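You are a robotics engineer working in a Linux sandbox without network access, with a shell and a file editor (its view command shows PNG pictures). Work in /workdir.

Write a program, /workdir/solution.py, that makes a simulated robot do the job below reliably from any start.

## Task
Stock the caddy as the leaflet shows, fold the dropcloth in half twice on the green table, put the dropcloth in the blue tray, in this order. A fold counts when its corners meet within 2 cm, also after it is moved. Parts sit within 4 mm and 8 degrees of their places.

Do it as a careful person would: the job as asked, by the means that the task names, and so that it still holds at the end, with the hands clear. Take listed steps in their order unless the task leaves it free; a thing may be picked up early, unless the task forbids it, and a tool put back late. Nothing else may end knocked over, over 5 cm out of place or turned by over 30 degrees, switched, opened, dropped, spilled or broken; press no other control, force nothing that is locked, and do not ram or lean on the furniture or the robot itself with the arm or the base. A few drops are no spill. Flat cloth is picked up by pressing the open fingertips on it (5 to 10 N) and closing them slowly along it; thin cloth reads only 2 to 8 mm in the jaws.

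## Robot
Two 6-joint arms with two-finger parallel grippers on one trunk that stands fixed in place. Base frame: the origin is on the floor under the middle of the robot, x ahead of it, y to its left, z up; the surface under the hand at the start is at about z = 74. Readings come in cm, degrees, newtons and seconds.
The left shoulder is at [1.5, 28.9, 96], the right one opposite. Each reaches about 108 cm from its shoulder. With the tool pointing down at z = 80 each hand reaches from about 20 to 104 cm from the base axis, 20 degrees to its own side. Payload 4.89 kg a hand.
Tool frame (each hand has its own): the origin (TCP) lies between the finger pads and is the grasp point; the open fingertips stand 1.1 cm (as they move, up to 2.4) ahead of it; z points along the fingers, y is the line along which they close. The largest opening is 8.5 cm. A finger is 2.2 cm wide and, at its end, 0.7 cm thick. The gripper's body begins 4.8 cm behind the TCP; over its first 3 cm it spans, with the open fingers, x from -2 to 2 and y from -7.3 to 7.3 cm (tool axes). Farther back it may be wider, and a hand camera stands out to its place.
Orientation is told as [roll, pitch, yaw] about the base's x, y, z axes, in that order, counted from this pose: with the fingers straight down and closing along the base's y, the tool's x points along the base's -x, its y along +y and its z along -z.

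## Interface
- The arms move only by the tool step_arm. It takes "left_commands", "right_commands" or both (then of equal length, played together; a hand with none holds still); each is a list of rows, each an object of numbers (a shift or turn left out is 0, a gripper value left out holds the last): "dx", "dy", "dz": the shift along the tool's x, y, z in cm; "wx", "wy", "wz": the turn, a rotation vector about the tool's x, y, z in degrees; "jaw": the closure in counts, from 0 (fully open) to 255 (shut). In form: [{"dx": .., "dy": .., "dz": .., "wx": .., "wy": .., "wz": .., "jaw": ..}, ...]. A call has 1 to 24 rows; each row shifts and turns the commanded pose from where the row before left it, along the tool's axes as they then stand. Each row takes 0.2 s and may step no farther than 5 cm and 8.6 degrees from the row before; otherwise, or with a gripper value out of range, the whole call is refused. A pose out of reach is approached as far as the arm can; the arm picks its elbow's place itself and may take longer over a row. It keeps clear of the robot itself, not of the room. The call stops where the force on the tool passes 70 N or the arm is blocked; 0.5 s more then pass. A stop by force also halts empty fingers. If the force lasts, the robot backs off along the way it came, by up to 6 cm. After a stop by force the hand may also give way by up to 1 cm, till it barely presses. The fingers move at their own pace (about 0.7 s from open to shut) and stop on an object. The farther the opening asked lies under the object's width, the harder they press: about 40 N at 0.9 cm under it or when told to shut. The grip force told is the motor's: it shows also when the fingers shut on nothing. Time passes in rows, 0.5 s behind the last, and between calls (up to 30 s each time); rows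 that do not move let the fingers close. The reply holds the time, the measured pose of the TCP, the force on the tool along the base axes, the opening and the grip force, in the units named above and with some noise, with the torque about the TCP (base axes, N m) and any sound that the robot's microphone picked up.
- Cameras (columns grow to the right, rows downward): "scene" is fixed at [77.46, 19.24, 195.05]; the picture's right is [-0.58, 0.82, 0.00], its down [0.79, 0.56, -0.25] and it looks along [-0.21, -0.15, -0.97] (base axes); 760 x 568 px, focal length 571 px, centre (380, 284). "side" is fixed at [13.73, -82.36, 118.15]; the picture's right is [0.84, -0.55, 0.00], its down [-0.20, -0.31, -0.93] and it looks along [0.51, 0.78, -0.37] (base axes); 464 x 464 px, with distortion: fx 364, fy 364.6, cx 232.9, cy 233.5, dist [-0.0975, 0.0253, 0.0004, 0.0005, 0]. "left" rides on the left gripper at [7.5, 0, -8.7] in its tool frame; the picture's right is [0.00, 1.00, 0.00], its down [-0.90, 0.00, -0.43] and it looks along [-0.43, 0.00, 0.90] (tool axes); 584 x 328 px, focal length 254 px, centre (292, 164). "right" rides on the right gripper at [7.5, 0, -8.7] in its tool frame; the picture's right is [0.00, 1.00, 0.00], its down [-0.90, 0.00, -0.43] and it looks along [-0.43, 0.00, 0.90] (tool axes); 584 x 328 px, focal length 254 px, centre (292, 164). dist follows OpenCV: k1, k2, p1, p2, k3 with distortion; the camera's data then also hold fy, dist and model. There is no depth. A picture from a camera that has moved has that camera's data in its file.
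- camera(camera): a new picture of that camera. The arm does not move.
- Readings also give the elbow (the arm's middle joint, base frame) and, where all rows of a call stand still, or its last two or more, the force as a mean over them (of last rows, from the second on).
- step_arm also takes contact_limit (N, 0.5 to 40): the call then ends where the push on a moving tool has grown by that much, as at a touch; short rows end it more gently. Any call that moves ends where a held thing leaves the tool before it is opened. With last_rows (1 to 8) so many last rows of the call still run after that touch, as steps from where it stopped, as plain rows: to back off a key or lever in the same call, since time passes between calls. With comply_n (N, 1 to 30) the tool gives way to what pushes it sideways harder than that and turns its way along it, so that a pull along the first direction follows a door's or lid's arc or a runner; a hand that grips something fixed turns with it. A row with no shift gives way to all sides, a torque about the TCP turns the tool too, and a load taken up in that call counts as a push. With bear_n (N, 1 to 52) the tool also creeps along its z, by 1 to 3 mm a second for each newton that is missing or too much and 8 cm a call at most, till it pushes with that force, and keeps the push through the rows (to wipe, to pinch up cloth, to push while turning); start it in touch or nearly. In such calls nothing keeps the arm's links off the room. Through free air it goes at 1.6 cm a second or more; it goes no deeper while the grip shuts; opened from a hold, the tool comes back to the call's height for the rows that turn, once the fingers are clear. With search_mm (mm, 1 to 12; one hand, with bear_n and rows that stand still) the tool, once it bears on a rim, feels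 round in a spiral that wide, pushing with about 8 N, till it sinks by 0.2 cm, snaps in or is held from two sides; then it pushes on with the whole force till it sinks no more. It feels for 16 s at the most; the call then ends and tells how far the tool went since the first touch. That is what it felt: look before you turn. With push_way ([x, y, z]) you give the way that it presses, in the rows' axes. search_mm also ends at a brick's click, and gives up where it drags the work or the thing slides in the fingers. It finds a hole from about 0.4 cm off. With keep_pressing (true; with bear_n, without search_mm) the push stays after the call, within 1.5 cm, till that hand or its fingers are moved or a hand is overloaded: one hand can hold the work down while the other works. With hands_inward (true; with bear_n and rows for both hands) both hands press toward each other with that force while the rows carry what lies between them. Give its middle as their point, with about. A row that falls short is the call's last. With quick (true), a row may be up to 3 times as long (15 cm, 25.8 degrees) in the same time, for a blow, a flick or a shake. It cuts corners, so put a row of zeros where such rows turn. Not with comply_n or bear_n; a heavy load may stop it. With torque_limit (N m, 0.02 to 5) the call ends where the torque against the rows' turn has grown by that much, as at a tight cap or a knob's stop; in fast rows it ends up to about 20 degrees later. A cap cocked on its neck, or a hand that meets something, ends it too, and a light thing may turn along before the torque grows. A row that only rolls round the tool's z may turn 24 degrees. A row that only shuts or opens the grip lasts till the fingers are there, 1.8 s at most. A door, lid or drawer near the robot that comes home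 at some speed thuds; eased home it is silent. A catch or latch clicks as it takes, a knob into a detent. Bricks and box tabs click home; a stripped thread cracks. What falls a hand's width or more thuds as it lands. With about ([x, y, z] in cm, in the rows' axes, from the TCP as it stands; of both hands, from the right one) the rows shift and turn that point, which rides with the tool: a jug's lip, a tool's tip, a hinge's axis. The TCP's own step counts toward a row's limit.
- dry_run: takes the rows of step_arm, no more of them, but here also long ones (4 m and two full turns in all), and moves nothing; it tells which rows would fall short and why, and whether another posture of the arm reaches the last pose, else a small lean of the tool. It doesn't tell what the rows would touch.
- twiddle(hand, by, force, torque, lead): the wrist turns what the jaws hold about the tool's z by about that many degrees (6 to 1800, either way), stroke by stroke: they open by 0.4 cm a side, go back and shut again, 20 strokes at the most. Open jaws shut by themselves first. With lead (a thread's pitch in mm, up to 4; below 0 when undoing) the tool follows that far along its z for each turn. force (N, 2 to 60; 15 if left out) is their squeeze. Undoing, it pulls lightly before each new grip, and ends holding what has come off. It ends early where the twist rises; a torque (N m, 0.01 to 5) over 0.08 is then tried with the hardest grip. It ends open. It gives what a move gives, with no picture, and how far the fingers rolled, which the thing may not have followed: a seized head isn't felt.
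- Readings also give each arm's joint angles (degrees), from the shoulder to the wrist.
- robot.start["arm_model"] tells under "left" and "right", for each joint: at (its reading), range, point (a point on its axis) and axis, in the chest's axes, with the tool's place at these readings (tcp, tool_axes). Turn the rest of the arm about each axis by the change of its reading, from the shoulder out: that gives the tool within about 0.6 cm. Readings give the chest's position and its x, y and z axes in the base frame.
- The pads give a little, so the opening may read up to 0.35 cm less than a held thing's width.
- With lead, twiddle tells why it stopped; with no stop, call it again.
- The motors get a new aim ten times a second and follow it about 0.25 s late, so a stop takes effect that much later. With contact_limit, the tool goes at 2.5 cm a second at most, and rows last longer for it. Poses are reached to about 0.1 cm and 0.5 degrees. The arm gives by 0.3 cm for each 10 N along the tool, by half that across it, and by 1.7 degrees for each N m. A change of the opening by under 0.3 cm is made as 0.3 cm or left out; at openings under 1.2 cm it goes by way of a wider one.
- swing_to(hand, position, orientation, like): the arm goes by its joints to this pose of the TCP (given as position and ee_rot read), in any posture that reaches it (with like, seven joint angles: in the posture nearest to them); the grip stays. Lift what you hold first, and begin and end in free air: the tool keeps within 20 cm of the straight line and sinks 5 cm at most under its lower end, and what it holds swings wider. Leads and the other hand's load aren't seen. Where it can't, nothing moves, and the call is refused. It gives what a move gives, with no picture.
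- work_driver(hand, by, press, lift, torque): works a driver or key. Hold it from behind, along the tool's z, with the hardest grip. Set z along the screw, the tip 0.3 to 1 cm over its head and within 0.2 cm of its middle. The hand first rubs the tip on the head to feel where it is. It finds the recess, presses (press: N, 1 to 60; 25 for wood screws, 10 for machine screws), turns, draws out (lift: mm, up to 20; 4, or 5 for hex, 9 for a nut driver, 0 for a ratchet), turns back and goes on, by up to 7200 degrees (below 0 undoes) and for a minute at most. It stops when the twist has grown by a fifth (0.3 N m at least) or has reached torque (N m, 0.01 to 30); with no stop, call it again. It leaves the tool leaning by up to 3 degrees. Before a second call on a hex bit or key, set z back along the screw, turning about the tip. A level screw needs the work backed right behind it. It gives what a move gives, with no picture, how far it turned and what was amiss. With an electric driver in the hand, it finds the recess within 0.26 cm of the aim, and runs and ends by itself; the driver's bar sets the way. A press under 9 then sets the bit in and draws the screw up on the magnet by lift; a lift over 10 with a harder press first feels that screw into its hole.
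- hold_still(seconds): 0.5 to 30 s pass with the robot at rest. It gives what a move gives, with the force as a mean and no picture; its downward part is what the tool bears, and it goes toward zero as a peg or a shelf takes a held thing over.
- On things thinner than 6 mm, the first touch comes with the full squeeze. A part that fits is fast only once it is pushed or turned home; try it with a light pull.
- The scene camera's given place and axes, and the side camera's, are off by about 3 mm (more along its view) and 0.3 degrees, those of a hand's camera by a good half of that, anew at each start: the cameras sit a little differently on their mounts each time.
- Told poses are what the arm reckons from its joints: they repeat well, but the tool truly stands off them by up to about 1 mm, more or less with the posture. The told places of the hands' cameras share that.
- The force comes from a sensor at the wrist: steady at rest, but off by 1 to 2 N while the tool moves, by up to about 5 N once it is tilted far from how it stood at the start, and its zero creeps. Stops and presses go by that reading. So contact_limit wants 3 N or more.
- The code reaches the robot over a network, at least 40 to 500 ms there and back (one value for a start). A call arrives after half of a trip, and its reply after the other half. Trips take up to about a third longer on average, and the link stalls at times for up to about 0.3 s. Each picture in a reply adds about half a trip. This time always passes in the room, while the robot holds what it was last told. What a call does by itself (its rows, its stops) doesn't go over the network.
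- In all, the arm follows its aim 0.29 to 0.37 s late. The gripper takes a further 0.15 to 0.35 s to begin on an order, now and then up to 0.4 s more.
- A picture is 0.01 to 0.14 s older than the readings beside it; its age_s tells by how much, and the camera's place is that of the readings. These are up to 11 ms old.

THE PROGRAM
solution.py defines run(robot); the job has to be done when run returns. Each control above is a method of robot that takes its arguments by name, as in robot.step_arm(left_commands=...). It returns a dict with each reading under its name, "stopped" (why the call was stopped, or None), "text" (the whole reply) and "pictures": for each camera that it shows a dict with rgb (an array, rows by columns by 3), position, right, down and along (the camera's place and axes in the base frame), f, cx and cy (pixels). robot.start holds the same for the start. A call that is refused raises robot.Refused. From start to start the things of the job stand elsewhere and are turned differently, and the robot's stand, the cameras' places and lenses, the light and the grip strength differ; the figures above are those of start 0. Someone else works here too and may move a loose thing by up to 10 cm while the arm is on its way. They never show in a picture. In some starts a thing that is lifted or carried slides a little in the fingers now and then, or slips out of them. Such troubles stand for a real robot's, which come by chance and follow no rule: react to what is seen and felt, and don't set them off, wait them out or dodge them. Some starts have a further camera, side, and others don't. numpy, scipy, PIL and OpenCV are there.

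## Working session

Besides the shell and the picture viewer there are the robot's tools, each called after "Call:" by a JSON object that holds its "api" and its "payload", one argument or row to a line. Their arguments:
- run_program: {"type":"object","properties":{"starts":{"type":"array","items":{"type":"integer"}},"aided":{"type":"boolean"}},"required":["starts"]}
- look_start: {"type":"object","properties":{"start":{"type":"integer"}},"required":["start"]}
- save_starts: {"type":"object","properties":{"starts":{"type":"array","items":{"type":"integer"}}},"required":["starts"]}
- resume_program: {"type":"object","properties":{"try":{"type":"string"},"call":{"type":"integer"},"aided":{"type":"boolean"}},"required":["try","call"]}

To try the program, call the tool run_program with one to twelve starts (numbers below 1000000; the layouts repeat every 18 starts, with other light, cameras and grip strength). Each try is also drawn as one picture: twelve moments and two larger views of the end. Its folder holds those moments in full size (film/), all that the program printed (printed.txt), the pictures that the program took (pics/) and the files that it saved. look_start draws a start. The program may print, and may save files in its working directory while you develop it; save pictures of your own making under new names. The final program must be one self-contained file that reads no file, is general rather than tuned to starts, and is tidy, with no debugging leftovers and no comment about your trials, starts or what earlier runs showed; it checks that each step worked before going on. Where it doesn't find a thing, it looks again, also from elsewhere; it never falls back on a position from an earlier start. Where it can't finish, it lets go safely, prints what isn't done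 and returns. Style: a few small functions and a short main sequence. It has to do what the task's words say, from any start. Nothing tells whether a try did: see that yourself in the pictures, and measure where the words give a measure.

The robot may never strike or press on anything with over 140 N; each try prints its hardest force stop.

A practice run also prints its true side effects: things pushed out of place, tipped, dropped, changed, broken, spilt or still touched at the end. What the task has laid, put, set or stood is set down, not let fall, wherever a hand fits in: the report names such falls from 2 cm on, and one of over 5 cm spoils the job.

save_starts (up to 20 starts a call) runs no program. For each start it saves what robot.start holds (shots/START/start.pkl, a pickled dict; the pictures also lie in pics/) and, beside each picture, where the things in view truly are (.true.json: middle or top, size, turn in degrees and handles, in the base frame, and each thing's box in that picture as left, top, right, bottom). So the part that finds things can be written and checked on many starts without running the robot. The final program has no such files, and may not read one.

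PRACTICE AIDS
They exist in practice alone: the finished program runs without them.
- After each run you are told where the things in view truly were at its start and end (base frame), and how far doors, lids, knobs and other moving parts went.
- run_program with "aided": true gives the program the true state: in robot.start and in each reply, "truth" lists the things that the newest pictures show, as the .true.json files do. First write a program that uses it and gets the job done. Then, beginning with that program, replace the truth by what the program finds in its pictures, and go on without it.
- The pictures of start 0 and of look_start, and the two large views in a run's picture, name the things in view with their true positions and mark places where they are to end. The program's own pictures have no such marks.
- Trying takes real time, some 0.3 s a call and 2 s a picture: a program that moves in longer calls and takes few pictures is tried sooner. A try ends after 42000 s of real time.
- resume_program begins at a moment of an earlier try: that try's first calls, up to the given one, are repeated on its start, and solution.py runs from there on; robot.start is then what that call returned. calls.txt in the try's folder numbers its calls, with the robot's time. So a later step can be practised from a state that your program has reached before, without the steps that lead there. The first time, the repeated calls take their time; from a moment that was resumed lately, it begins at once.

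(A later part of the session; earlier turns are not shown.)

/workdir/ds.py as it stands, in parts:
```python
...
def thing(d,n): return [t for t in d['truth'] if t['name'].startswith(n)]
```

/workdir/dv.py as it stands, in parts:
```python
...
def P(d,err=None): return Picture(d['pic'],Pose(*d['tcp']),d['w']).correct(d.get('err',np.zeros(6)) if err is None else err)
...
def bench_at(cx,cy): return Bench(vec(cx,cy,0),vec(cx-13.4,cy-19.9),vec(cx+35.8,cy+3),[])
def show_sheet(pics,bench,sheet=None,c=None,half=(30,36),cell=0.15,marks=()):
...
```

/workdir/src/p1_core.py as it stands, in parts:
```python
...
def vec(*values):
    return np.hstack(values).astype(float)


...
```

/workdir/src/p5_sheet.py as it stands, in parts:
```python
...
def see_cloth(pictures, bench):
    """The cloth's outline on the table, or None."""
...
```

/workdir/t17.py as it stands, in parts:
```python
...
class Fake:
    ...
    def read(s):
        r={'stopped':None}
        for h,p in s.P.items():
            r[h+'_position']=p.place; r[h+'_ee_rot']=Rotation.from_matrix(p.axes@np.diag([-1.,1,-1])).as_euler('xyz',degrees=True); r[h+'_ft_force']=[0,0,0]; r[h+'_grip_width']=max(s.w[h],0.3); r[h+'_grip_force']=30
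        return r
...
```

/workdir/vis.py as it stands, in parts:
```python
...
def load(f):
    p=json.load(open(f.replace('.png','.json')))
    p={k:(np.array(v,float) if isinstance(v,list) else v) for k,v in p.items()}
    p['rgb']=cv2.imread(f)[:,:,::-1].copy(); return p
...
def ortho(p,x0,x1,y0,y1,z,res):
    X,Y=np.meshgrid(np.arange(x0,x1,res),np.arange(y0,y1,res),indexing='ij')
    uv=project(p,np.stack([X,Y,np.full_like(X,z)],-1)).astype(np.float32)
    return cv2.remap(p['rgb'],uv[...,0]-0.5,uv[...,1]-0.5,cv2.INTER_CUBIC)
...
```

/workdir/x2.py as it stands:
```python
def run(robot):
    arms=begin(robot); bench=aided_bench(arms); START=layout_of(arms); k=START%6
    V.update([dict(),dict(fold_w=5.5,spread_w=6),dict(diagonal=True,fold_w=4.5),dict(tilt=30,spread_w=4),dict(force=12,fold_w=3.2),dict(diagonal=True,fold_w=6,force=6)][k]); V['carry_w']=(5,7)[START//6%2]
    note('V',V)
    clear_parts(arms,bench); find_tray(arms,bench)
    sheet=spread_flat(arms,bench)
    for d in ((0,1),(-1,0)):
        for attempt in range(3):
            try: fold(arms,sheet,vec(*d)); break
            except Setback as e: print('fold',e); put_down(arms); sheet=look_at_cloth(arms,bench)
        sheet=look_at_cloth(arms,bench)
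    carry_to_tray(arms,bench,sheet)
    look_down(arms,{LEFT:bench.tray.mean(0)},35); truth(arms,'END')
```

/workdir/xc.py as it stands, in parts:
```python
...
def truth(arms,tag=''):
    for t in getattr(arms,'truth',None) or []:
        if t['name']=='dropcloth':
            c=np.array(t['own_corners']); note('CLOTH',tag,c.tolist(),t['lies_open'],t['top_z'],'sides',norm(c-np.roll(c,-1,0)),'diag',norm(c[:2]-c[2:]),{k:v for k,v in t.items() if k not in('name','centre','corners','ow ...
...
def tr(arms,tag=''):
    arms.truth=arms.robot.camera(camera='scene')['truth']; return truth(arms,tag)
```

Call:
{"api": "run_program", "payload": {
  "starts": [18,19,20,21,22,23,24,25,26,27,28,29],
  "aided": true
}}

```text
start 18: the program crashed; ended at 177 s after 188 calls; force stops 0; side effects: tk tape on the floor; tk cloth is still touched; picture: runs/012_start18/film.png
truly, at the start (base frame, cm): sage sample pot middle [59.9, -31.9, 76.9], turned -70.0 degrees; brick sample pot middle [48.3, -10.2, 76.9], turned 37.0 degrees; slate sample pot middle [58.0, -43.5, 76.9], turned -97.0 degrees; trim sample pot middle [60.4, -16.9, 76.9], turned -137.0 degrees; mini roller sleeve middle [73.2, -24.8, 79.0], turned -162.0 degrees; mini roller sleeve middle [66.7, -29.7, 79.0], turned 116.0 degrees; painter tape roll middle [73.8, -6.6, 75.8], turned 66.0 degrees; wall filler bottle middle [74.0, -31.1, 79.0], turned -97.0 degrees; sanding block middle [69.6, -43.8, 77.3], turned -82.0 degrees; dropcloth middle [63.3, 17.7, 76.4], its own corners [[59.6, 22.5, 74.1], [62.1, 4.3, 76.0], [65.2, 19.8, 81.4], [68.7, 32.1, 74.1]], 18% lying open; blue tray top [59.7, 51.0, 74.4], turned -71.0 degrees; leaflet middle [90.2, -25.0, 97.3], turned -90.0 degrees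; paint caddy middle [44.0, -28.0, 77.0], turned -90.0 degrees
truly, at the end (base frame, cm): 
spreading the cloth: stopped in row 15 (left hand): the held thing left the tool; the commanded pose is now the measured one
spreading the cloth: stopped in row 3 (right hand): the held thing left the tool; the commanded pose is now the measured one
spreading the cloth: stopped in row 3 (right hand): the held thing left the tool; the commanded pose is now the measured one
spreading the cloth: stopped in row 3 (right hand): the held thing left the tool; the commanded pose is now the measured one
Traceback (most recent call last):
  File "solution.py", line 1389, in run
    sheet=spread_flat(arms,bench)
  File "solution.py", line 1233, in spread_flat
    raise Unfinished("the cloth does not lie flat")
<run_path>.Unfinished: the cloth does not lie flat

start 19: the program crashed; ended at 320 s after 293 calls; force stops 0; side effects: tk brick on the floor; tk trim on the floor; tk tape on the floor; tk brick was dropped, not set down; tk tape was dropped, not set down; tk trim was dropped, not set down; picture: runs/012_start19/film.png
truly, at the start (base frame, cm): sage sample pot middle [69.3, -24.1, 76.9], turned -86.0 degrees; brick sample pot middle [68.1, -12.9, 76.9], turned -115.0 degrees; slate sample pot middle [62.1, -40.6, 76.9], turned 175.0 degrees; trim sample pot middle [54.9, 2.7, 76.9], turned 17.0 degrees; mini roller sleeve middle [75.9, -20.7, 79.0], turned 54.0 degrees; mini roller sleeve middle [82.8, -26.9, 79.0], turned 124.0 degrees; painter tape roll middle [79.8, -11.1, 75.8], turned 84.0 degrees; wall filler bottle middle [68.6, -35.6, 79.0], turned 122.0 degrees; sanding block middle [83.3, -37.2, 77.3], turned -59.0 degrees; dropcloth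 middle [62.2, 21.6, 76.6], its own corners [[56.7, 23.7, 74.1], [67.2, 9.8, 77.1], [59.6, 19.9, 81.2], [57.9, 36.1, 74.1]], 17% lying open; green table top [75.5, 20.0, 74.0], turned -90.0 degrees; blue tray top [74.7, 66.7, 74.4], turned -86.0 degrees; paint caddy middle [54.0, -23.0, 77.0], turned -90.0 degrees; leaflet middle [100.2, -20.0, 97.3], turned -90.0 degrees
truly, at the end (base frame, cm): sage sample pot middle [69.3, -24.1, 76.9], turned -86.0 degrees; brick sample pot middle [63.6, -37.4, 2.9], turned 147.0 degrees; slate sample pot middle [62.1, -40.6, 76.9], turned 175.0 degrees; trim sample pot middle [66.0, -54.9, 2.9], turned 15.0 degrees; mini roller sleeve middle [75.9, -20.7, 79.0], turned 54.0 degrees; mini roller sleeve middle [82.8, -26.9, 79.0], turned 124.0 degrees; painter tape roll middle [52.5, -62.1, 1.8], turned 45.0 degrees; wall filler bottle middle [68.6, -35.6, 79.0], turned 122.0 degrees; sanding block middle [83.3, -37.2, 77.3], turned -59.0 degrees; dropcloth middle [64.3, 18.1, 74.5], its own corners [[38.4, 3.4, 72.9], [79.9, 2.4, 74.9], [73.8, 32.7, 75.0], [50.7, 32.6, 74.1]], 75% lying open; green table top [75.5, 20.0, 74.0], turned -90.0 degrees; blue tray top [74.7, 66.7, 74.4], turned -86.0 degrees; leaflet middle [100.2, -20.0, 97.3], turned -90.0 degrees; blue tray middle [74.7, 66.7, 76.0], turned -86.0 degrees; paint caddy middle [54.0, -23.0, 77.0], turned -90.0 degrees
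Traceback (most recent call last):
  File "solution.py", line 1389, in run
    sheet=spread_flat(arms,bench)
  File "solution.py", line 1233, in spread_flat
    raise Unfinished("the cloth does not lie flat")
<run_path>.Unfinished: the cloth does not lie flat

start 20: the program crashed; ended at 179 s after 188 calls; force stops 1, the hardest at 82 N; side effects: tk brick on the floor; tk sleeve0 on the floor; tk sleeve1 on the floor; tk tape on the floor; picture: runs/012_start20/film.png
truly, at the start (base frame, cm): sage sample pot middle [47.9, -30.3, 76.9], turned -136.0 degrees; brick sample pot middle [49.2, -11.1, 76.9], turned 178.0 degrees; slate sample pot middle [50.1, -38.1, 76.9], turned 96.0 degrees; trim sample pot middle [47.9, -18.2, 76.9], turned -13.0 degrees; mini roller sleeve middle [58.2, -12.5, 79.0], turned -138.0 degrees; mini roller sleeve middle [44.1, 4.2, 79.0], turned 161.0 degrees; painter tape roll middle [63.4, 0.7, 75.8], turned 41.0 degrees; wall filler bottle middle [64.7, -21.7, 79.0], turned -90.0 degrees; sanding block middle [65.2, -38.6, 77.3], turned 66.0 degrees; dropcloth middle [41.0, 19.3, 76.4], its own corners [[37.4, 23.8, 74.1], [37.7, 7.0, 76.5], [43.6, 22.1, 81.9], [46.9, 33.7, 74.1]], 17% lying open; green table top [55.5, 20.0, 74.0], turned -90.0 degrees; blue tray top [51.0, 58.6, 74.4], turned -110.0 degrees; leaflet middle [79.4, -19.5, 97.3], turned -90.0 degrees; paint caddy middle [34.0, -23.0, 77.0], turned -90.0 degrees
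truly, at the end (base frame, cm): sage sample pot middle [47.9, -30.3, 76.9], turned -136.0 degrees; brick sample pot middle [43.7, 1.7, 2.2], turned -179.0 degrees; slate sample pot middle [50.1, -38.1, 76.9], turned 96.0 degrees; trim sample pot middle [47.9, -18.2, 76.9], turned -13.0 degrees; mini roller sleeve middle [-0.8, -108.0, 1.8], turned -41.0 degrees; mini roller sleeve middle [48.0, -70.0, 1.7], turned -159.0 degrees; painter tape roll middle [48.3, -66.4, 3.6], turned 72.0 degrees; wall filler bottle middle [64.7, -21.7, 79.0], turned -90.0 degrees; sanding block middle [65.2, -38.6, 77.3], turned 66.0 degrees; dropcloth middle [50.9, 14.6, 74.9], its own corners [[27.2, 26.5, 74.1], [56.3, -2.2, 74.8], [57.9, 11.2, 74.3], [57.7, 41.2, 74.1]], 57% lying open; green table top [55.5, 20.0, 74.0], turned -90.0 degrees; blue tray top [57.7, 55.2, 74.4], turned -110.0 degrees; blue tray middle [57.7, 55.2, 76.0], turned -110.0 degrees; leaflet middle [79.4, -19.5, 97.3], turned -90.0 degrees; paint caddy middle [34.0, -23.0, 77.0], turned -90.0 degrees
spreading the cloth: no way to do it is in reach
spreading the cloth: stopped in row 6 (left hand): the force on the tool passed its limit at 82 N (the readings are from after the stop); the commanded pose is now the measured one
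spreading the cloth: stopped in row 3 (left hand): the held thing left the tool; the commanded pose is now the measured one
spreading the cloth: a move fell short
Traceback (most recent call last):
  File "solution.py", line 1229, in spread_flat
    spread(arms, bench, sheet)
    ~~~~~~^^^^^^^^^^^^^^^^^^^^
  File "solution.py", line 1206, in spread
    arms.go(lay, step=(3, 3, 1.5))
    ~~~~~~~^^^^^^^^^^^^^^^^^^^^^^^
  File "solution.py", line 240, in go
    raise Setback(self.reading["stopped"] or "a move fell short")
<run_path>.Setback: a move fell short

During handling of the above exception, another exception occurred:

Traceback (most recent call last):
  File "solution.py", line 1389, in run
    sheet=spread_flat(arms,bench)
  File "solution.py", line 1232, in spread_flat
    put_down(arms)
    ~~~~~~~~^^^^^^
  File "solution.py", line 1216, in put_down
    let_go_of_cloth(arms, holders)
    ~~~~~~~~~~~~~~~^^^^^^^^^^^^^^^
  File "solution.py", line 1138, in let_go_of_cloth
    arms.go({hand: [shifted(arms.aim[hand], (0, 0, 4)), shifted(arms.aim[hand], (0, 0, 14))] for hand in hands}, step=(1.5, 4))
    ~~~~~~~^^^^^^^^^^^^^^^^^^^^^^^^^^^^^^^^^^^^^^^^^^^^^^^^^^^^^^^^^^^^^^^^^^^^^^^^^^^^^^^^^^^^^^^^^^^^^^^^^^^^^^^^^^^^^^^^^^^^
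  File "solution.py", line 240, in go
    raise Setback(self.reading["stopped"] or "a move fell short")
<run_path>.Setback: a move fell short

start 21: the program crashed; ended at 290 s after 367 calls; force stops 2, the hardest at 82 N; side effects: tk sage on the floor; tk brick on the floor; tk trim on the floor; tk sleeve0 on the floor; tk tape on the floor; tk brick was dropped, not set down; picture: runs/012_start21/film.png
truly, at the start (base frame, cm): sage sample pot middle [43.9, -10.0, 76.9], turned -172.0 degrees; brick sample pot middle [51.7, -8.0, 76.9], turned 162.0 degrees; slate sample pot middle [51.2, -50.6, 76.9], turned -97.0 degrees; trim sample pot middle [55.5, -19.9, 76.9], turned -89.0 degrees; mini roller sleeve middle [67.9, -4.2, 79.0], turned 74.0 degrees; mini roller sleeve middle [63.5, -38.8, 79.0], turned 173.0 degrees; painter tape roll middle [66.4, -25.4, 75.8], turned 130.0 degrees; wall filler bottle middle [51.9, -42.7, 79.0], turned 169.0 degrees; sanding block middle [61.1, -45.8, 77.3], turned 67.0 degrees; dropcloth middle [45.1, 10.8, 76.8], its own corners [[39.8, 13.1, 74.1], [50.9, -0.1, 77.1], [41.6, 10.3, 80.8], [40.5, 24.3, 74.1]], 15% lying open; green table top [60.5, 10.0, 74.0], turned -90.0 degrees; blue tray top [57.8, 43.5, 74.4], turned -95.0 degrees; paint caddy middle [39.0, -33.0, 77.0], turned -90.0 degrees; leaflet middle [85.2, -30.0, 97.3], turned -90.0 degrees; blue tray middle [57.8, 43.5, 76.0], turned -95.0 degrees
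truly, at the end (base frame, cm): sage sample pot middle [51.1, -65.1, 2.9], turned -161.0 degrees; brick sample pot middle [26.4, -110.5, 2.2], turned 174.0 degrees; slate sample pot middle [51.2, -50.6, 76.9], turned -97.0 degrees; trim sample pot middle [51.1, -51.5, 2.2], turned 107.0 degrees; mini roller sleeve middle [45.3, -55.2, 1.7], turned 171.0 degrees; mini roller sleeve middle [63.5, -38.8, 79.0], turned 173.0 degrees; painter tape roll middle [58.0, -40.4, 1.8], turned 101.0 degrees; wall filler bottle middle [51.9, -42.7, 79.0], turned 169.0 degrees; sanding block middle [61.1, -45.8, 77.3], turned 67.0 degrees; dropcloth middle [49.4, 1.8, 74.8], its own corners [[58.8, 28.3, 74.1], [59.0, -14.5, 74.1], [40.7, -19.9, 74.1], [35.6, 8.8, 74.2]], 63% lying open; green table top [60.5, 10.0, 74.0], turned -90.0 degrees; blue tray top [57.7, 43.4, 74.4], turned -95.0 degrees; blue tray middle [57.7, 43.4, 76.0], turned -95.0 degrees; leaflet middle [85.2, -30.0, 97.3], turned -90.0 degrees; paint caddy middle [39.0, -33.0, 77.0], turned -90.0 degrees
spreading the cloth: the fingers did not get hold of the cloth
spreading the cloth: the fingers did not get hold of the cloth
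spreading the cloth: stopped in row 18 (left hand): the force on the tool passed its limit at 70 N (the readings are from after the stop); the commanded pose is now the measured one
Traceback (most recent call last):
  File "solution.py", line 1389, in run
    sheet=spread_flat(arms,bench)
  File "solution.py", line 1233, in spread_flat
    raise Unfinished("the cloth does not lie flat")
<run_path>.Unfinished: the cloth does not lie flat

start 22: the program crashed; ended at 310 s after 252 calls; force stops 4, the hardest at 91 N; side effects: tk trim on the floor; tk sleeve0 on the floor; tk tape on the floor; picture: runs/012_start22/film.png
truly, at the start (base frame, cm): sage sample pot middle [55.9, -41.2, 76.9], turned 38.0 degrees; brick sample pot middle [55.1, -27.1, 76.9], turned -128.0 degrees; slate sample pot middle [45.4, -47.2, 76.9], turned -136.0 degrees; trim sample pot middle [50.7, -0.5, 77.0], turned 97.0 degrees; mini roller sleeve middle [53.3, -18.8, 79.0], turned 82.0 degrees; mini roller sleeve middle [65.1, -37.8, 79.0], turned 99.0 degrees; painter tape roll middle [69.2, -6.0, 75.8], turned 137.0 degrees; wall filler bottle middle [71.3, -24.0, 79.0], turned -5.0 degrees; sanding block middle [72.5, -36.1, 77.3], turned -26.0 degrees; dropcloth middle [54.5, 12.5, 76.6], its own corners [[50.1, 16.3, 74.1], [51.8, 0.8, 74.0], [51.4, 13.8, 81.2], [55.1, 27.3, 74.1]], 15% lying open; green table top [60.5, 15.0, 74.0], turned -90.0 degrees; blue tray top [52.3, 53.8, 74.4], turned -92.0 degrees; leaflet middle [85.6, -24.9, 97.3], turned -90.0 degrees
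truly, at the end (base frame, cm): sage sample pot middle [55.9, -41.2, 76.9], turned 38.0 degrees; brick sample pot middle [55.1, -27.1, 76.9], turned -128.0 degrees; slate sample pot middle [45.4, -47.2, 76.9], turned -136.0 degrees; trim sample pot middle [46.6, -101.5, 2.2], turned 173.0 degrees; mini roller sleeve middle [50.1, -63.8, 1.8], turned -13.0 degrees; mini roller sleeve middle [65.1, -37.8, 79.0], turned 99.0 degrees; painter tape roll middle [44.0, -38.2, 5.0], turned -48.0 degrees; wall filler bottle middle [71.3, -24.0, 79.0], turned -5.0 degrees; sanding block middle [72.5, -36.1, 77.3], turned -26.0 degrees; dropcloth middle [42.1, 8.5, 74.9], its own corners [[63.4, 19.5, 74.1], [42.3, -8.4, 74.1], [42.5, 5.5, 74.3], [33.2, 33.4, 74.1]], 49% lying open; green table top [60.5, 15.0, 74.0], turned -90.0 degrees; blue tray top [52.6, 54.7, 74.4], turned -91.0 degrees; blue tray middle [52.6, 54.7, 76.0], turned -91.0 degrees; paint caddy middle [39.0, -28.0, 77.0], turned -90.0 degrees; leaflet middle [85.6, -24.9, 97.3], turned -90.0 degrees
Traceback (most recent call last):
  File "solution.py", line 1389, in run
    sheet=spread_flat(arms,bench)
  File "solution.py", line 1233, in spread_flat
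    raise Unfinished("the cloth does not lie flat")
<run_path>.Unfinished: the cloth does not lie flat

start 23: the program crashed; ended at 119 s after 136 calls; force stops 1, the hardest at 103 N; side effects: tk brick on the floor; tk tape on the floor; picture: runs/012_start23/film.png
truly, at the start (base frame, cm): sage sample pot middle [54.3, -43.7, 76.9], turned -60.0 degrees; brick sample pot middle [49.9, -19.4, 76.9], turned -24.0 degrees; slate sample pot middle [54.1, -52.4, 76.9], turned -120.0 degrees; trim sample pot middle [54.1, -32.0, 76.9], turned -66.0 degrees; mini roller sleeve middle [61.5, -49.2, 79.0], turned -62.0 degrees; mini roller sleeve middle [71.8, -45.0, 79.0], turned -177.0 degrees; painter tape roll middle [65.8, -6.6, 75.8], turned 95.0 degrees; wall filler bottle middle [63.8, -35.5, 79.0], turned -98.0 degrees; sanding block middle [63.4, -54.8, 77.3], turned -92.0 degrees; dropcloth middle [51.5, 9.8, 76.6], its own corners [[45.7, 11.3, 74.1], [58.4, -1.3, 76.8], [50.4, 14.7, 81.8], [47.2, 24.0, 74.1]], 17% lying open; green table top [60.5, 5.0, 74.0], turned -90.0 degrees; blue tray top [48.2, 49.1, 74.4], turned -101.0 degrees; paint caddy middle [39.0, -38.0, 77.0], turned -90.0 degrees; leaflet middle [85.2, -35.0, 97.3], turned -90.0 degrees
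truly, at the end (base frame, cm): sage sample pot middle [54.3, -43.7, 76.9], turned -60.0 degrees; brick sample pot middle [55.3, -68.0, 2.2], turned -66.0 degrees; slate sample pot middle [54.1, -52.4, 76.9], turned -120.0 degrees; trim sample pot middle [54.1, -32.0, 76.9], turned -66.0 degrees; mini roller sleeve middle [61.5, -49.2, 79.0], turned -62.0 degrees; mini roller sleeve middle [71.8, -45.0, 79.0], turned -177.0 degrees; painter tape roll middle [53.5, -91.0, 1.8], turned 8.0 degrees; wall filler bottle middle [63.8, -35.5, 79.0], turned -98.0 degrees; sanding block middle [63.4, -54.8, 77.3], turned -92.0 degrees; dropcloth middle [64.7, -15.6, 76.6], its own corners [[60.1, -12.3, 74.5], [68.7, -22.9, 75.2], [65.1, -17.2, 75.7], [68.3, -13.0, 74.5]], 13% lying open; green table top [60.5, 5.0, 74.0], turned -90.0 degrees; blue tray top [48.2, 49.1, 74.4], turned -101.0 degrees
spreading the cloth: the cloth slipped out of the fingers
spreading the cloth: stopped in row 11 (right hand): the force on the tool passed its limit at 103 N (the readings are from after the stop) (hand on the other arm); the commanded pose is now the measured one
Traceback (most recent call last):
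  File "solution.py", line 1389, in run
    sheet=spread_flat(arms,bench)
  File "solution.py", line 1225, in spread_flat
    sheet = look_at_cloth(arms, bench)
  File "solution.py", line 1082, in look_at_cloth
    pictures += look_down(arms, {hand: work_centre(bench) + shift + (0, SIDE[hand] * 15) for hand in HANDS}, 50)
                ~~~~~~~~~^^^^^^^^^^^^^^^^^^^^^^^^^^^^^^^^^^^^^^^^^^^^^^^^^^^^^^^^^^^^^^^^^^^^^^^^^^^^^^^^^^^^^^^
  File "solution.py", line 1074, in look_down
    arms.go(ways, width=1.5)
    ~~~~~~~^^^^^^^^^^^^^^^^^
  File "solution.py", line 240, in go
    raise Setback(self.reading["stopped"] or "a move fell short")
<run_path>.Setback: a move fell short

start 24: the program crashed; ended at 299 s after 258 calls; force stops 0; side effects: tk brick on the floor; tk trim on the floor; tk tape on the floor; tk brick was dropped, not set down; tk trim was dropped, not set down; tk tape was dropped, not set down; picture: runs/012_start24/film.png
truly, at the start (base frame, cm): sage sample pot middle [79.0, -34.2, 76.9], turned -96.0 degrees; brick sample pot middle [78.4, -3.1, 76.9], turned -39.0 degrees; slate sample pot middle [68.2, -28.5, 76.9], turned 62.0 degrees; trim sample pot middle [81.2, -13.3, 76.9], turned 123.0 degrees; mini roller sleeve middle [69.1, -48.4, 79.0], turned -9.0 degrees; mini roller sleeve middle [67.7, -38.9, 79.0], turned 109.0 degrees; painter tape roll middle [80.8, -24.0, 75.8], turned 99.0 degrees; wall filler bottle middle [86.0, -41.2, 79.0], turned -22.0 degrees; sanding block middle [77.9, -47.1, 77.3], turned -83.0 degrees; dropcloth middle [64.2, 5.4, 76.4], its own corners [[59.7, 8.9, 74.1], [66.9, -7.5, 76.5], [63.9, 8.5, 82.3], [66.5, 20.8, 74.1]], 17% lying open; green table top [75.5, 10.0, 74.0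], turned -90.0 degrees; blue tray top [72.7, 48.2, 74.4], turned -84.0 degrees; paint caddy middle [54.0, -33.0, 77.0], turned -90.0 degrees; leaflet middle [100.2, -30.0, 97.3], turned -90.0 degrees
truly, at the end (base frame, cm): 
Traceback (most recent call last):
  File "solution.py", line 1389, in run
    sheet=spread_flat(arms,bench)
  File "solution.py", line 1233, in spread_flat
    raise Unfinished("the cloth does not lie flat")
<run_path>.Unfinished: the cloth does not lie flat

start 25: the program crashed; ended at 256 s after 262 calls; force stops 0; side effects: tk brick on the floor; tk tape on the floor; picture: runs/012_start25/film.png
truly, at the start (base frame, cm): sage sample pot middle [53.9, -34.7, 76.9], turned -87.0 degrees; brick sample pot middle [47.2, -5.5, 76.9], turned 149.0 degrees; slate sample pot middle [69.9, -31.8, 76.9], turned 130.0 degrees; trim sample pot middle [60.9, -41.5, 76.9], turned -78.0 degrees; mini roller sleeve middle [62.0, -32.3, 79.0], turned -13.0 degrees; mini roller sleeve middle [56.8, -49.6, 79.0], turned 111.0 degrees; painter tape roll middle [70.4, -16.1, 75.8], turned 178.0 degrees; wall filler bottle middle [54.9, -23.3, 79.0], turned 124.0 degrees; sanding block middle [69.8, -45.7, 77.3], turned -129.0 degrees; dropcloth middle [48.6, 9.1, 76.5], its own corners [[45.1, 13.0, 74.1], [47.5, -2.9, 77.7], [48.6, 14.0, 80.9], [53.8, 24.7, 74.1]], 16% lying open; green table top [60.5, 10.0, 74.0], turned -90.0 degrees; blue tray top [48.4, 49.4, 74.4], turned -73.0 degrees; leaflet middle [84.4, -30.8, 97.3], turned -90.0 degrees; paint caddy middle [39.0, -33.0, 77.0], turned -90.0 degrees; blue tray middle [48.4, 49.4, 76.0], turned -73.0 degrees
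truly, at the end (base frame, cm): 
Traceback (most recent call last):
  File "solution.py", line 1389, in run
    sheet=spread_flat(arms,bench)
  File "solution.py", line 1233, in spread_flat
    raise Unfinished("the cloth does not lie flat")
<run_path>.Unfinished: the cloth does not lie flat

start 26: the program crashed; ended at 263 s after 255 calls; force stops 0; side effects: tk brick on the floor; tk trim on the floor; tk sleeve0 on the floor; picture: runs/012_start26/film.png
truly, at the start (base frame, cm): sage sample pot middle [63.4, -37.1, 76.9], turned -67.0 degrees; brick sample pot middle [77.5, -9.2, 76.9], turned -4.0 degrees; slate sample pot middle [65.3, -47.1, 76.9], turned 88.0 degrees; trim sample pot middle [62.7, -20.7, 76.9], turned -111.0 degrees; mini roller sleeve middle [66.2, -13.8, 79.0], turned -23.0 degrees; mini roller sleeve middle [78.0, -41.0, 79.0], turned 105.0 degrees; painter tape roll middle [77.5, -27.7, 75.8], turned 72.0 degrees; wall filler bottle middle [71.2, -39.6, 79.0], turned 113.0 degrees; sanding block middle [78.0, -48.0, 77.3], turned -96.0 degrees; dropcloth middle [64.4, 9.6, 76.4], its own corners [[58.7, 11.6, 74.1], [70.2, -2.4, 76.2], [65.1, 10.1, 82.3], [61.6, 25.0, 74.1]], 18% lying open; green table top [70.5, 10.0, 74.0], turned -90.0 degrees; blue tray top [63.5, 52.2, 74.4], turned -113.0 degrees; paint caddy middle [49.0, -33.0, 77.0], turned -90.0 degrees; leaflet middle [95.2, -30.0, 97.3], turned -90.0 degrees
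truly, at the end (base frame, cm): sage sample pot middle [63.4, -37.1, 76.9], turned -67.0 degrees; brick sample pot middle [103.0, -70.3, 2.2], turned 9.0 degrees; slate sample pot middle [65.3, -47.1, 76.9], turned 88.0 degrees; trim sample pot middle [61.2, 11.1, 2.2], turned -130.0 degrees; mini roller sleeve middle [66.2, -50.7, 1.8], turned -92.0 degrees; mini roller sleeve middle [78.0, -41.0, 79.0], turned 105.0 degrees; painter tape roll middle [77.5, -27.7, 75.8], turned 72.0 degrees; wall filler bottle middle [71.2, -39.6, 79.0], turned 113.0 degrees; sanding block middle [78.0, -48.0, 77.3], turned -96.0 degrees; dropcloth middle [58.4, 8.4, 74.3], its own corners [[43.4, 19.1, 74.1], [73.5, 24.5, 74.1], [77.2, -8.4, 74.1], [40.4, -3.1, 74.1]], 85% lying open; green table top [70.5, 10.0, 74.0], turned -90.0 degrees; blue tray top [63.5, 52.2, 74.4], turned -113.0 degrees; paint caddy middle [49.0, -33.0, 77.0], turned -90.0 degrees; blue tray middle [63.5, 52.2, 76.0], turned -113.0 degrees
spreading the cloth: stopped in row 3 (left hand): the held thing left the tool; the commanded pose is now the measured one
Traceback (most recent call last):
  File "solution.py", line 1389, in run
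    sheet=spread_flat(arms,bench)
  File "solution.py", line 1233, in spread_flat
    raise Unfinished("the cloth does not lie flat")
<run_path>.Unfinished: the cloth does not lie flat

start 27: the program crashed; ended at 224 s after 194 calls; force stops 0; side effects: tk brick on the floor; tk sleeve0 on the floor; tk tape on the floor; tk cloth on the floor; picture: runs/012_start27/film.png
truly, at the start (base frame, cm): sage sample pot middle [63.8, -44.5, 76.9], turned -82.0 degrees; brick sample pot middle [62.7, -25.7, 76.9], turned -73.0 degrees; slate sample pot middle [77.9, -40.7, 76.9], turned -144.0 degrees; trim sample pot middle [62.5, -36.9, 76.9], turned -89.0 degrees; mini roller sleeve middle [56.3, -20.1, 79.0], turned -177.0 degrees; mini roller sleeve middle [71.1, -41.9, 79.0], turned 88.0 degrees; painter tape roll middle [75.5, -26.8, 75.8], turned 81.0 degrees; wall filler bottle middle [64.8, -53.0, 79.0], turned -131.0 degrees; sanding block middle [80.3, -51.9, 77.3], turned -87.0 degrees; dropcloth middle [57.1, 9.7, 76.6], its own corners [[53.9, 14.6, 74.1], [57.0, -3.5, 75.8], [60.6, 13.6, 81.4], [60.2, 24.0, 74.1]], 16% lying open; green table top [70.5, 5.0, 74.0], turned -90.0 degrees; blue tray top [56.4, 42.5, 74.4], turned -79.0 degrees; paint caddy middle [49.0, -38.0, 77.0], turned -90.0 degrees; leaflet middle [95.2, -35.0, 97.3], turned -90.0 degrees
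truly, at the end (base frame, cm): sage sample pot middle [63.8, -44.5, 76.9], turned -82.0 degrees; brick sample pot middle [55.9, -32.6, 2.2], turned -163.0 degrees; slate sample pot middle [77.9, -40.7, 76.9], turned -144.0 degrees; trim sample pot middle [62.5, -36.9, 76.9], turned -89.0 degrees; mini roller sleeve middle [90.3, -71.3, 1.8], turned 9.0 degrees; mini roller sleeve middle [71.1, -41.9, 79.0], turned 88.0 degrees; painter tape roll middle [61.7, -45.2, 1.8], turned 79.0 degrees; wall filler bottle middle [64.8, -53.0, 79.0], turned -131.0 degrees; sanding block middle [80.3, -51.9, 77.3], turned -87.0 degrees; dropcloth middle [31.4, 18.5, 2.0], its own corners [[32.2, 18.5, 0.1], [27.7, 6.7, 0.6], [36.2, 27.9, 0.1], [30.1, 17.5, 3.8]], 16% lying open; green table top [70.5, 5.0, 74.0], turned -90.0 degrees; blue tray top [56.4, 42.5, 74.4], turned -79.0 degrees; leaflet middle [95.2, -35.0, 97.3], turned -90.0 degrees; paint caddy middle [49.0, -38.0, 77.0], turned -90.0 degrees
spreading the cloth: the fingers did not get hold of the cloth
spreading the cloth: the cloth slipped out of the fingers
Traceback (most recent call last):
  File "solution.py", line 1389, in run
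    sheet=spread_flat(arms,bench)
  File "solution.py", line 1225, in spread_flat
    sheet = look_at_cloth(arms, bench)
  File "solution.py", line 1087, in look_at_cloth
    raise Setback("the cloth is not on the table")
<run_path>.Setback: the cloth is not on the table

start 28: the program crashed; ended at 403 s after 381 calls; force stops 1, the hardest at 70 N; side effects: tk brick on the floor; tk trim on the floor; tk tape on the floor; tk tape was dropped, not set down; tk brick was dropped, not set down; tk trim was dropped, not set down; picture: runs/012_start28/film.png
truly, at the start (base frame, cm): sage sample pot middle [83.5, -36.1, 76.9], turned 153.0 degrees; brick sample pot middle [68.6, -10.1, 76.9], turned -163.0 degrees; slate sample pot middle [71.2, -48.7, 76.9], turned -86.0 degrees; trim sample pot middle [67.7, -24.3, 76.9], turned 96.0 degrees; mini roller sleeve middle [81.5, -26.4, 79.0], turned -78.0 degrees; mini roller sleeve middle [70.7, -42.5, 79.0], turned -163.0 degrees; painter tape roll middle [80.5, -14.7, 75.8], turned -16.0 degrees; wall filler bottle middle [86.0, -42.9, 79.0], turned -107.0 degrees; sanding block middle [78.7, -55.6, 77.3], turned -99.0 degrees; dropcloth middle [62.7, 3.1, 76.7], its own corners [[57.6, 5.8, 74.1], [66.3, -9.1, 77.0], [58.5, 1.2, 80.3], [58.3, 16.8, 74.1]], 15% lying open; green table top [75.5, 5.0, 74.0], turned -90.0 degrees; blue tray top [62.4, 39.1, 74.4], turned -73.0 degrees; paint caddy middle [54.0, -38.0, 77.0], turned -90.0 degrees; leaflet middle [100.2, -35.0, 97.3], turned -90.0 degrees
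truly, at the end (base frame, cm): sage sample pot middle [83.5, -36.1, 76.9], turned 153.0 degrees; brick sample pot middle [63.6, -38.1, 2.9], turned -172.0 degrees; slate sample pot middle [71.2, -48.7, 76.9], turned -86.0 degrees; trim sample pot middle [63.8, -73.9, 2.2], turned 150.0 degrees; mini roller sleeve middle [74.9, -29.0, 75.8], turned 162.0 degrees; mini roller sleeve middle [70.7, -42.5, 79.0], turned -163.0 degrees; painter tape roll middle [66.9, -61.7, 1.8], turned 38.0 degrees; wall filler bottle middle [86.0, -42.9, 79.0], turned -107.0 degrees; sanding block middle [78.7, -55.6, 77.3], turned -99.0 degrees; dropcloth middle [69.4, -5.9, 75.0], its own corners [[54.0, 12.8, 74.1], [86.4, -0.6, 74.1], [82.2, -15.0, 74.1], [48.2, -13.4, 74.1]], 57% lying open; green table top [75.5, 5.0, 74.0], turned -90.0 degrees; blue tray top [61.7, 41.2, 74.4], turned -79.0 degrees; blue tray middle [61.7, 41.2, 76.0], turned -79.0 degrees; paint caddy middle [54.0, -38.0, 77.0], turned -90.0 degrees
spreading the cloth: stopped in row 21 (left hand): the force on the tool passed its limit at 70 N (the readings are from after the stop); the commanded pose is now the measured one
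spreading the cloth: stopped in row 18 (left hand): the held thing left the tool; the commanded pose is now the measured one
Traceback (most recent call last):
  File "solution.py", line 1389, in run
    sheet=spread_flat(arms,bench)
  File "solution.py", line 1233, in spread_flat
    raise Unfinished("the cloth does not lie flat")
<run_path>.Unfinished: the cloth does not lie flat

start 29: the program crashed; ended at 364 s after 272 calls; force stops 1, the hardest at 81 N; side effects: tk sage on the floor; tk brick on the floor; tk trim on the floor; tk tape on the floor; tk trim was dropped, not set down; tk brick was dropped, not set down; picture: runs/012_start29/film.png
truly, at the start (base frame, cm): sage sample pot middle [70.1, -3.0, 76.9], turned 97.0 degrees; brick sample pot middle [53.9, -14.8, 76.9], turned 37.0 degrees; slate sample pot middle [52.1, -50.8, 76.9], turned 92.0 degrees; trim sample pot middle [62.6, -26.1, 76.9], turned -107.0 degrees; mini roller sleeve middle [58.3, -34.5, 79.0], turned 91.0 degrees; mini roller sleeve middle [72.8, -41.5, 79.0], turned 77.0 degrees; painter tape roll middle [68.0, -13.8, 75.8], turned 154.0 degrees; wall filler bottle middle [71.4, -27.3, 79.0], turned -36.0 degrees; sanding block middle [64.8, -43.9, 77.3], turned -35.0 degrees; dropcloth middle [56.8, 16.4, 76.3], its own corners [[50.5, 17.3, 74.1], [64.1, 4.7, 75.8], [55.6, 21.1, 80.0], [51.7, 30.9, 74.1]], 19% lying open; green table top [65.5, 10.0, 74.0], turned -90.0 degrees; blue tray top [63.3, 49.6, 74.4], turned -89.0 degrees; leaflet middle [90.2, -30.0, 97.3], turned -90.0 degrees; paint caddy middle [44.0, -33.0, 77.0], turned -90.0 degrees
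truly, at the end (base frame, cm): sage sample pot middle [46.3, -107.5, 2.2], turned 166.0 degrees; brick sample pot middle [55.5, -65.5, 2.9], turned 14.0 degrees; slate sample pot middle [52.1, -50.8, 76.9], turned 92.0 degrees; trim sample pot middle [42.0, -31.1, 2.2], turned 4.0 degrees; mini roller sleeve middle [58.3, -34.5, 79.0], turned 91.0 degrees; mini roller sleeve middle [72.8, -41.5, 79.0], turned 77.0 degrees; painter tape roll middle [57.3, -74.1, 1.8], turned -169.0 degrees; wall filler bottle middle [71.4, -27.3, 79.0], turned -36.0 degrees; sanding block middle [64.8, -43.9, 77.3], turned -35.0 degrees; dropcloth middle [51.2, 9.7, 74.3], its own corners [[32.8, -14.9, 74.9], [41.5, 34.3, 74.2], [69.2, 32.4, 75.0], [63.8, -14.0, 74.1]], 90% lying open; green table top [65.5, 10.0, 74.0], turned -90.0 degrees; blue tray top [63.3, 49.6, 74.4], turned -89.0 degrees; blue tray middle [63.3, 49.6, 76.0], turned -89.0 degrees; leaflet middle [90.2, -30.0, 97.3], turned -90.0 degrees; paint caddy middle [44.0, -33.0, 77.0], turned -90.0 degrees
Traceback (most recent call last):
  File "solution.py", line 1389, in run
    sheet=spread_flat(arms,bench)
  File "solution.py", line 1233, in spread_flat
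    raise Unfinished("the cloth does not lie flat")
<run_path>.Unfinished: the cloth does not lie flat
```

```bash
cd /workdir
for s in 18 19 20 21 22 23 24 25 26 27 28 29; do echo -n "$s: "; grep -E "^(sheet|PINCH|TAUT|PRINT)" runs/012_start$s/log.txt | awk '/^sheet/{printf " [A%d]",$2} /^PINCH/{gsub(/[()]/,""); printf " %s/%s",$3,$6} /^TAUT/{printf " T%d",$2} /^PRINT/{printf " !"}'; echo; done
cat > t18.py <<'E'
exec(open('dv.py').read())
import sys,re
LAY=pickle.load(open('layouts.pkl','rb'))
def states(s,run):
    b=bench_at(*LAY[s%18][0][:2]); out=[]; cur=[]
    log=open(f'runs/{run}_start{s}/log.txt').read().split('\n')
    files={int(re.search(r'snap(\d+)',f).group(1)):f for f in glob.glob(f'runs/{run}_start{s}/snap*.pkl')}
    for l in log:
        if l.startswith('  snap') and 'look_down' in l: cur.append(int(l.split()[1]))
        elif l.startswith('tray'): cur=[]
        elif l.startswith('sheet'): out.append([cur,[]]); cur=[]
        elif l.startswith('SPREAD') and out: out[-1][1]=[vec(*map(float,m.split())) for m in re.findall(r'\[([^\]]*)\]',l)]
    return b,[([pickle.load(open(files[k],'rb')) for k in ks],m) for ks,m in out]
if __name__=='__main__':
    rows=[]; n=6
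    for s in map(int,sys.argv[2:]):
        b,St=states(s,sys.argv[1]); ims=[]
        for ds,marks in St[:n]:
            pics=[P(d) for d in ds]; sh=see_cloth(pics,b); c=[t for d in ds for t in thing(d,'dropcloth')]
            ims.append(show_sheet(pics,b,sh,c[0]['own_corners'] if c else None,half=(30,33),cell=0.22,marks=marks))
        ims+=[ims[0]*0]*(n-len(ims)); rows.append(np.hstack(ims))
    cv2.imwrite('v/a.png',np.vstack(rows))
E
python3 t18.py 012 19 24 25 26 29
```

```text
18:  [A305] 0.24/0.24 T32 [A843] 0.13/4.72 T44 ! [A420] ! [A488] 0.32/0.24 T33 [A1247] ! [A1163] !
19:  [A298] 0.35/0.48 T31 [A915] 0.35/0.67 T28 [A962] 0.19/0.29 T41 [A799] 0.26/0.35 T27 [A1258] 0.26/0.48 T35 [A1415] 0.51/0.32 T24
20:  [A285] 0.36/0.27 T34 ! [A543] ! [A542] ! [A505] 0.27/0.45 T40 !
21:  [A261] 0.23/0.23 T33 [A810] 0.28/0.07 T33 [A1373] 0.32/0.00 ! [A1353] 0.39/0.00 ! [A1314] 1.29/1.40 T49 ! [A1314] 0.23/0.37 T39
22:  [A260] 0.24/0.35 T31 [A744] 0.20/0.77 T34 [A721] 0.24/0.48 T42 [A881] 2.75/2.29 T49 [A887] 1.72/1.87 T49 [A889] 2.88/2.93 T49
23:  [A278] 0.32/0.32 T33 [A958] 0.20/0.65 T39 ! [A189] !
24:  [A287] 0.16/0.27 T35 [A857] 0.82/0.66 T35 [A1117] 0.23/0.23 T29 [A1340] 0.43/0.27 T32 [A1382] 0.31/0.23 T33 [A1404] 0.47/0.35 T34
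25:  [A267] 0.19/0.71 T29 [A673] 0.43/0.81 T30 [A734] 0.37/0.43 T42 [A780] 0.25/0.40 T31 [A1187] 0.37/0.47 T34 [A1261] 0.19/0.25 T24
26:  [A312] 0.16/0.39 T33 [A839] 0.32/0.37 T38 [A951] 0.32/0.23 T26 [A1388] 0.23/0.28 T27 [A1426] ! [A1416] 0.23/0.28 T25
27:  [A260] 0.35/0.19 T35 [A896] 0.00/0.26 ! [A881] 0.29/0.26 T36 [A1052] 0.26/0.13 T27 !
28:  [A253] 0.72/0.24 T34 [A890] 0.20/0.24 T37 [A1528] 0.24/0.24 T32 [A1493] 0.24/0.32 T37 ! [A1609] 0.24/0.44 T37 [A1581] 0.12/0.28 T29 !
29:  [A315] 0.19/0.25 T35 [A851] 0.68/0.25 T44 [A963] 0.43/0.19 T20 [A1068] 1.77/1.61 T49 [A952] 0.25/0.28 T29 [A1350] 0.31/0.19 T39
```

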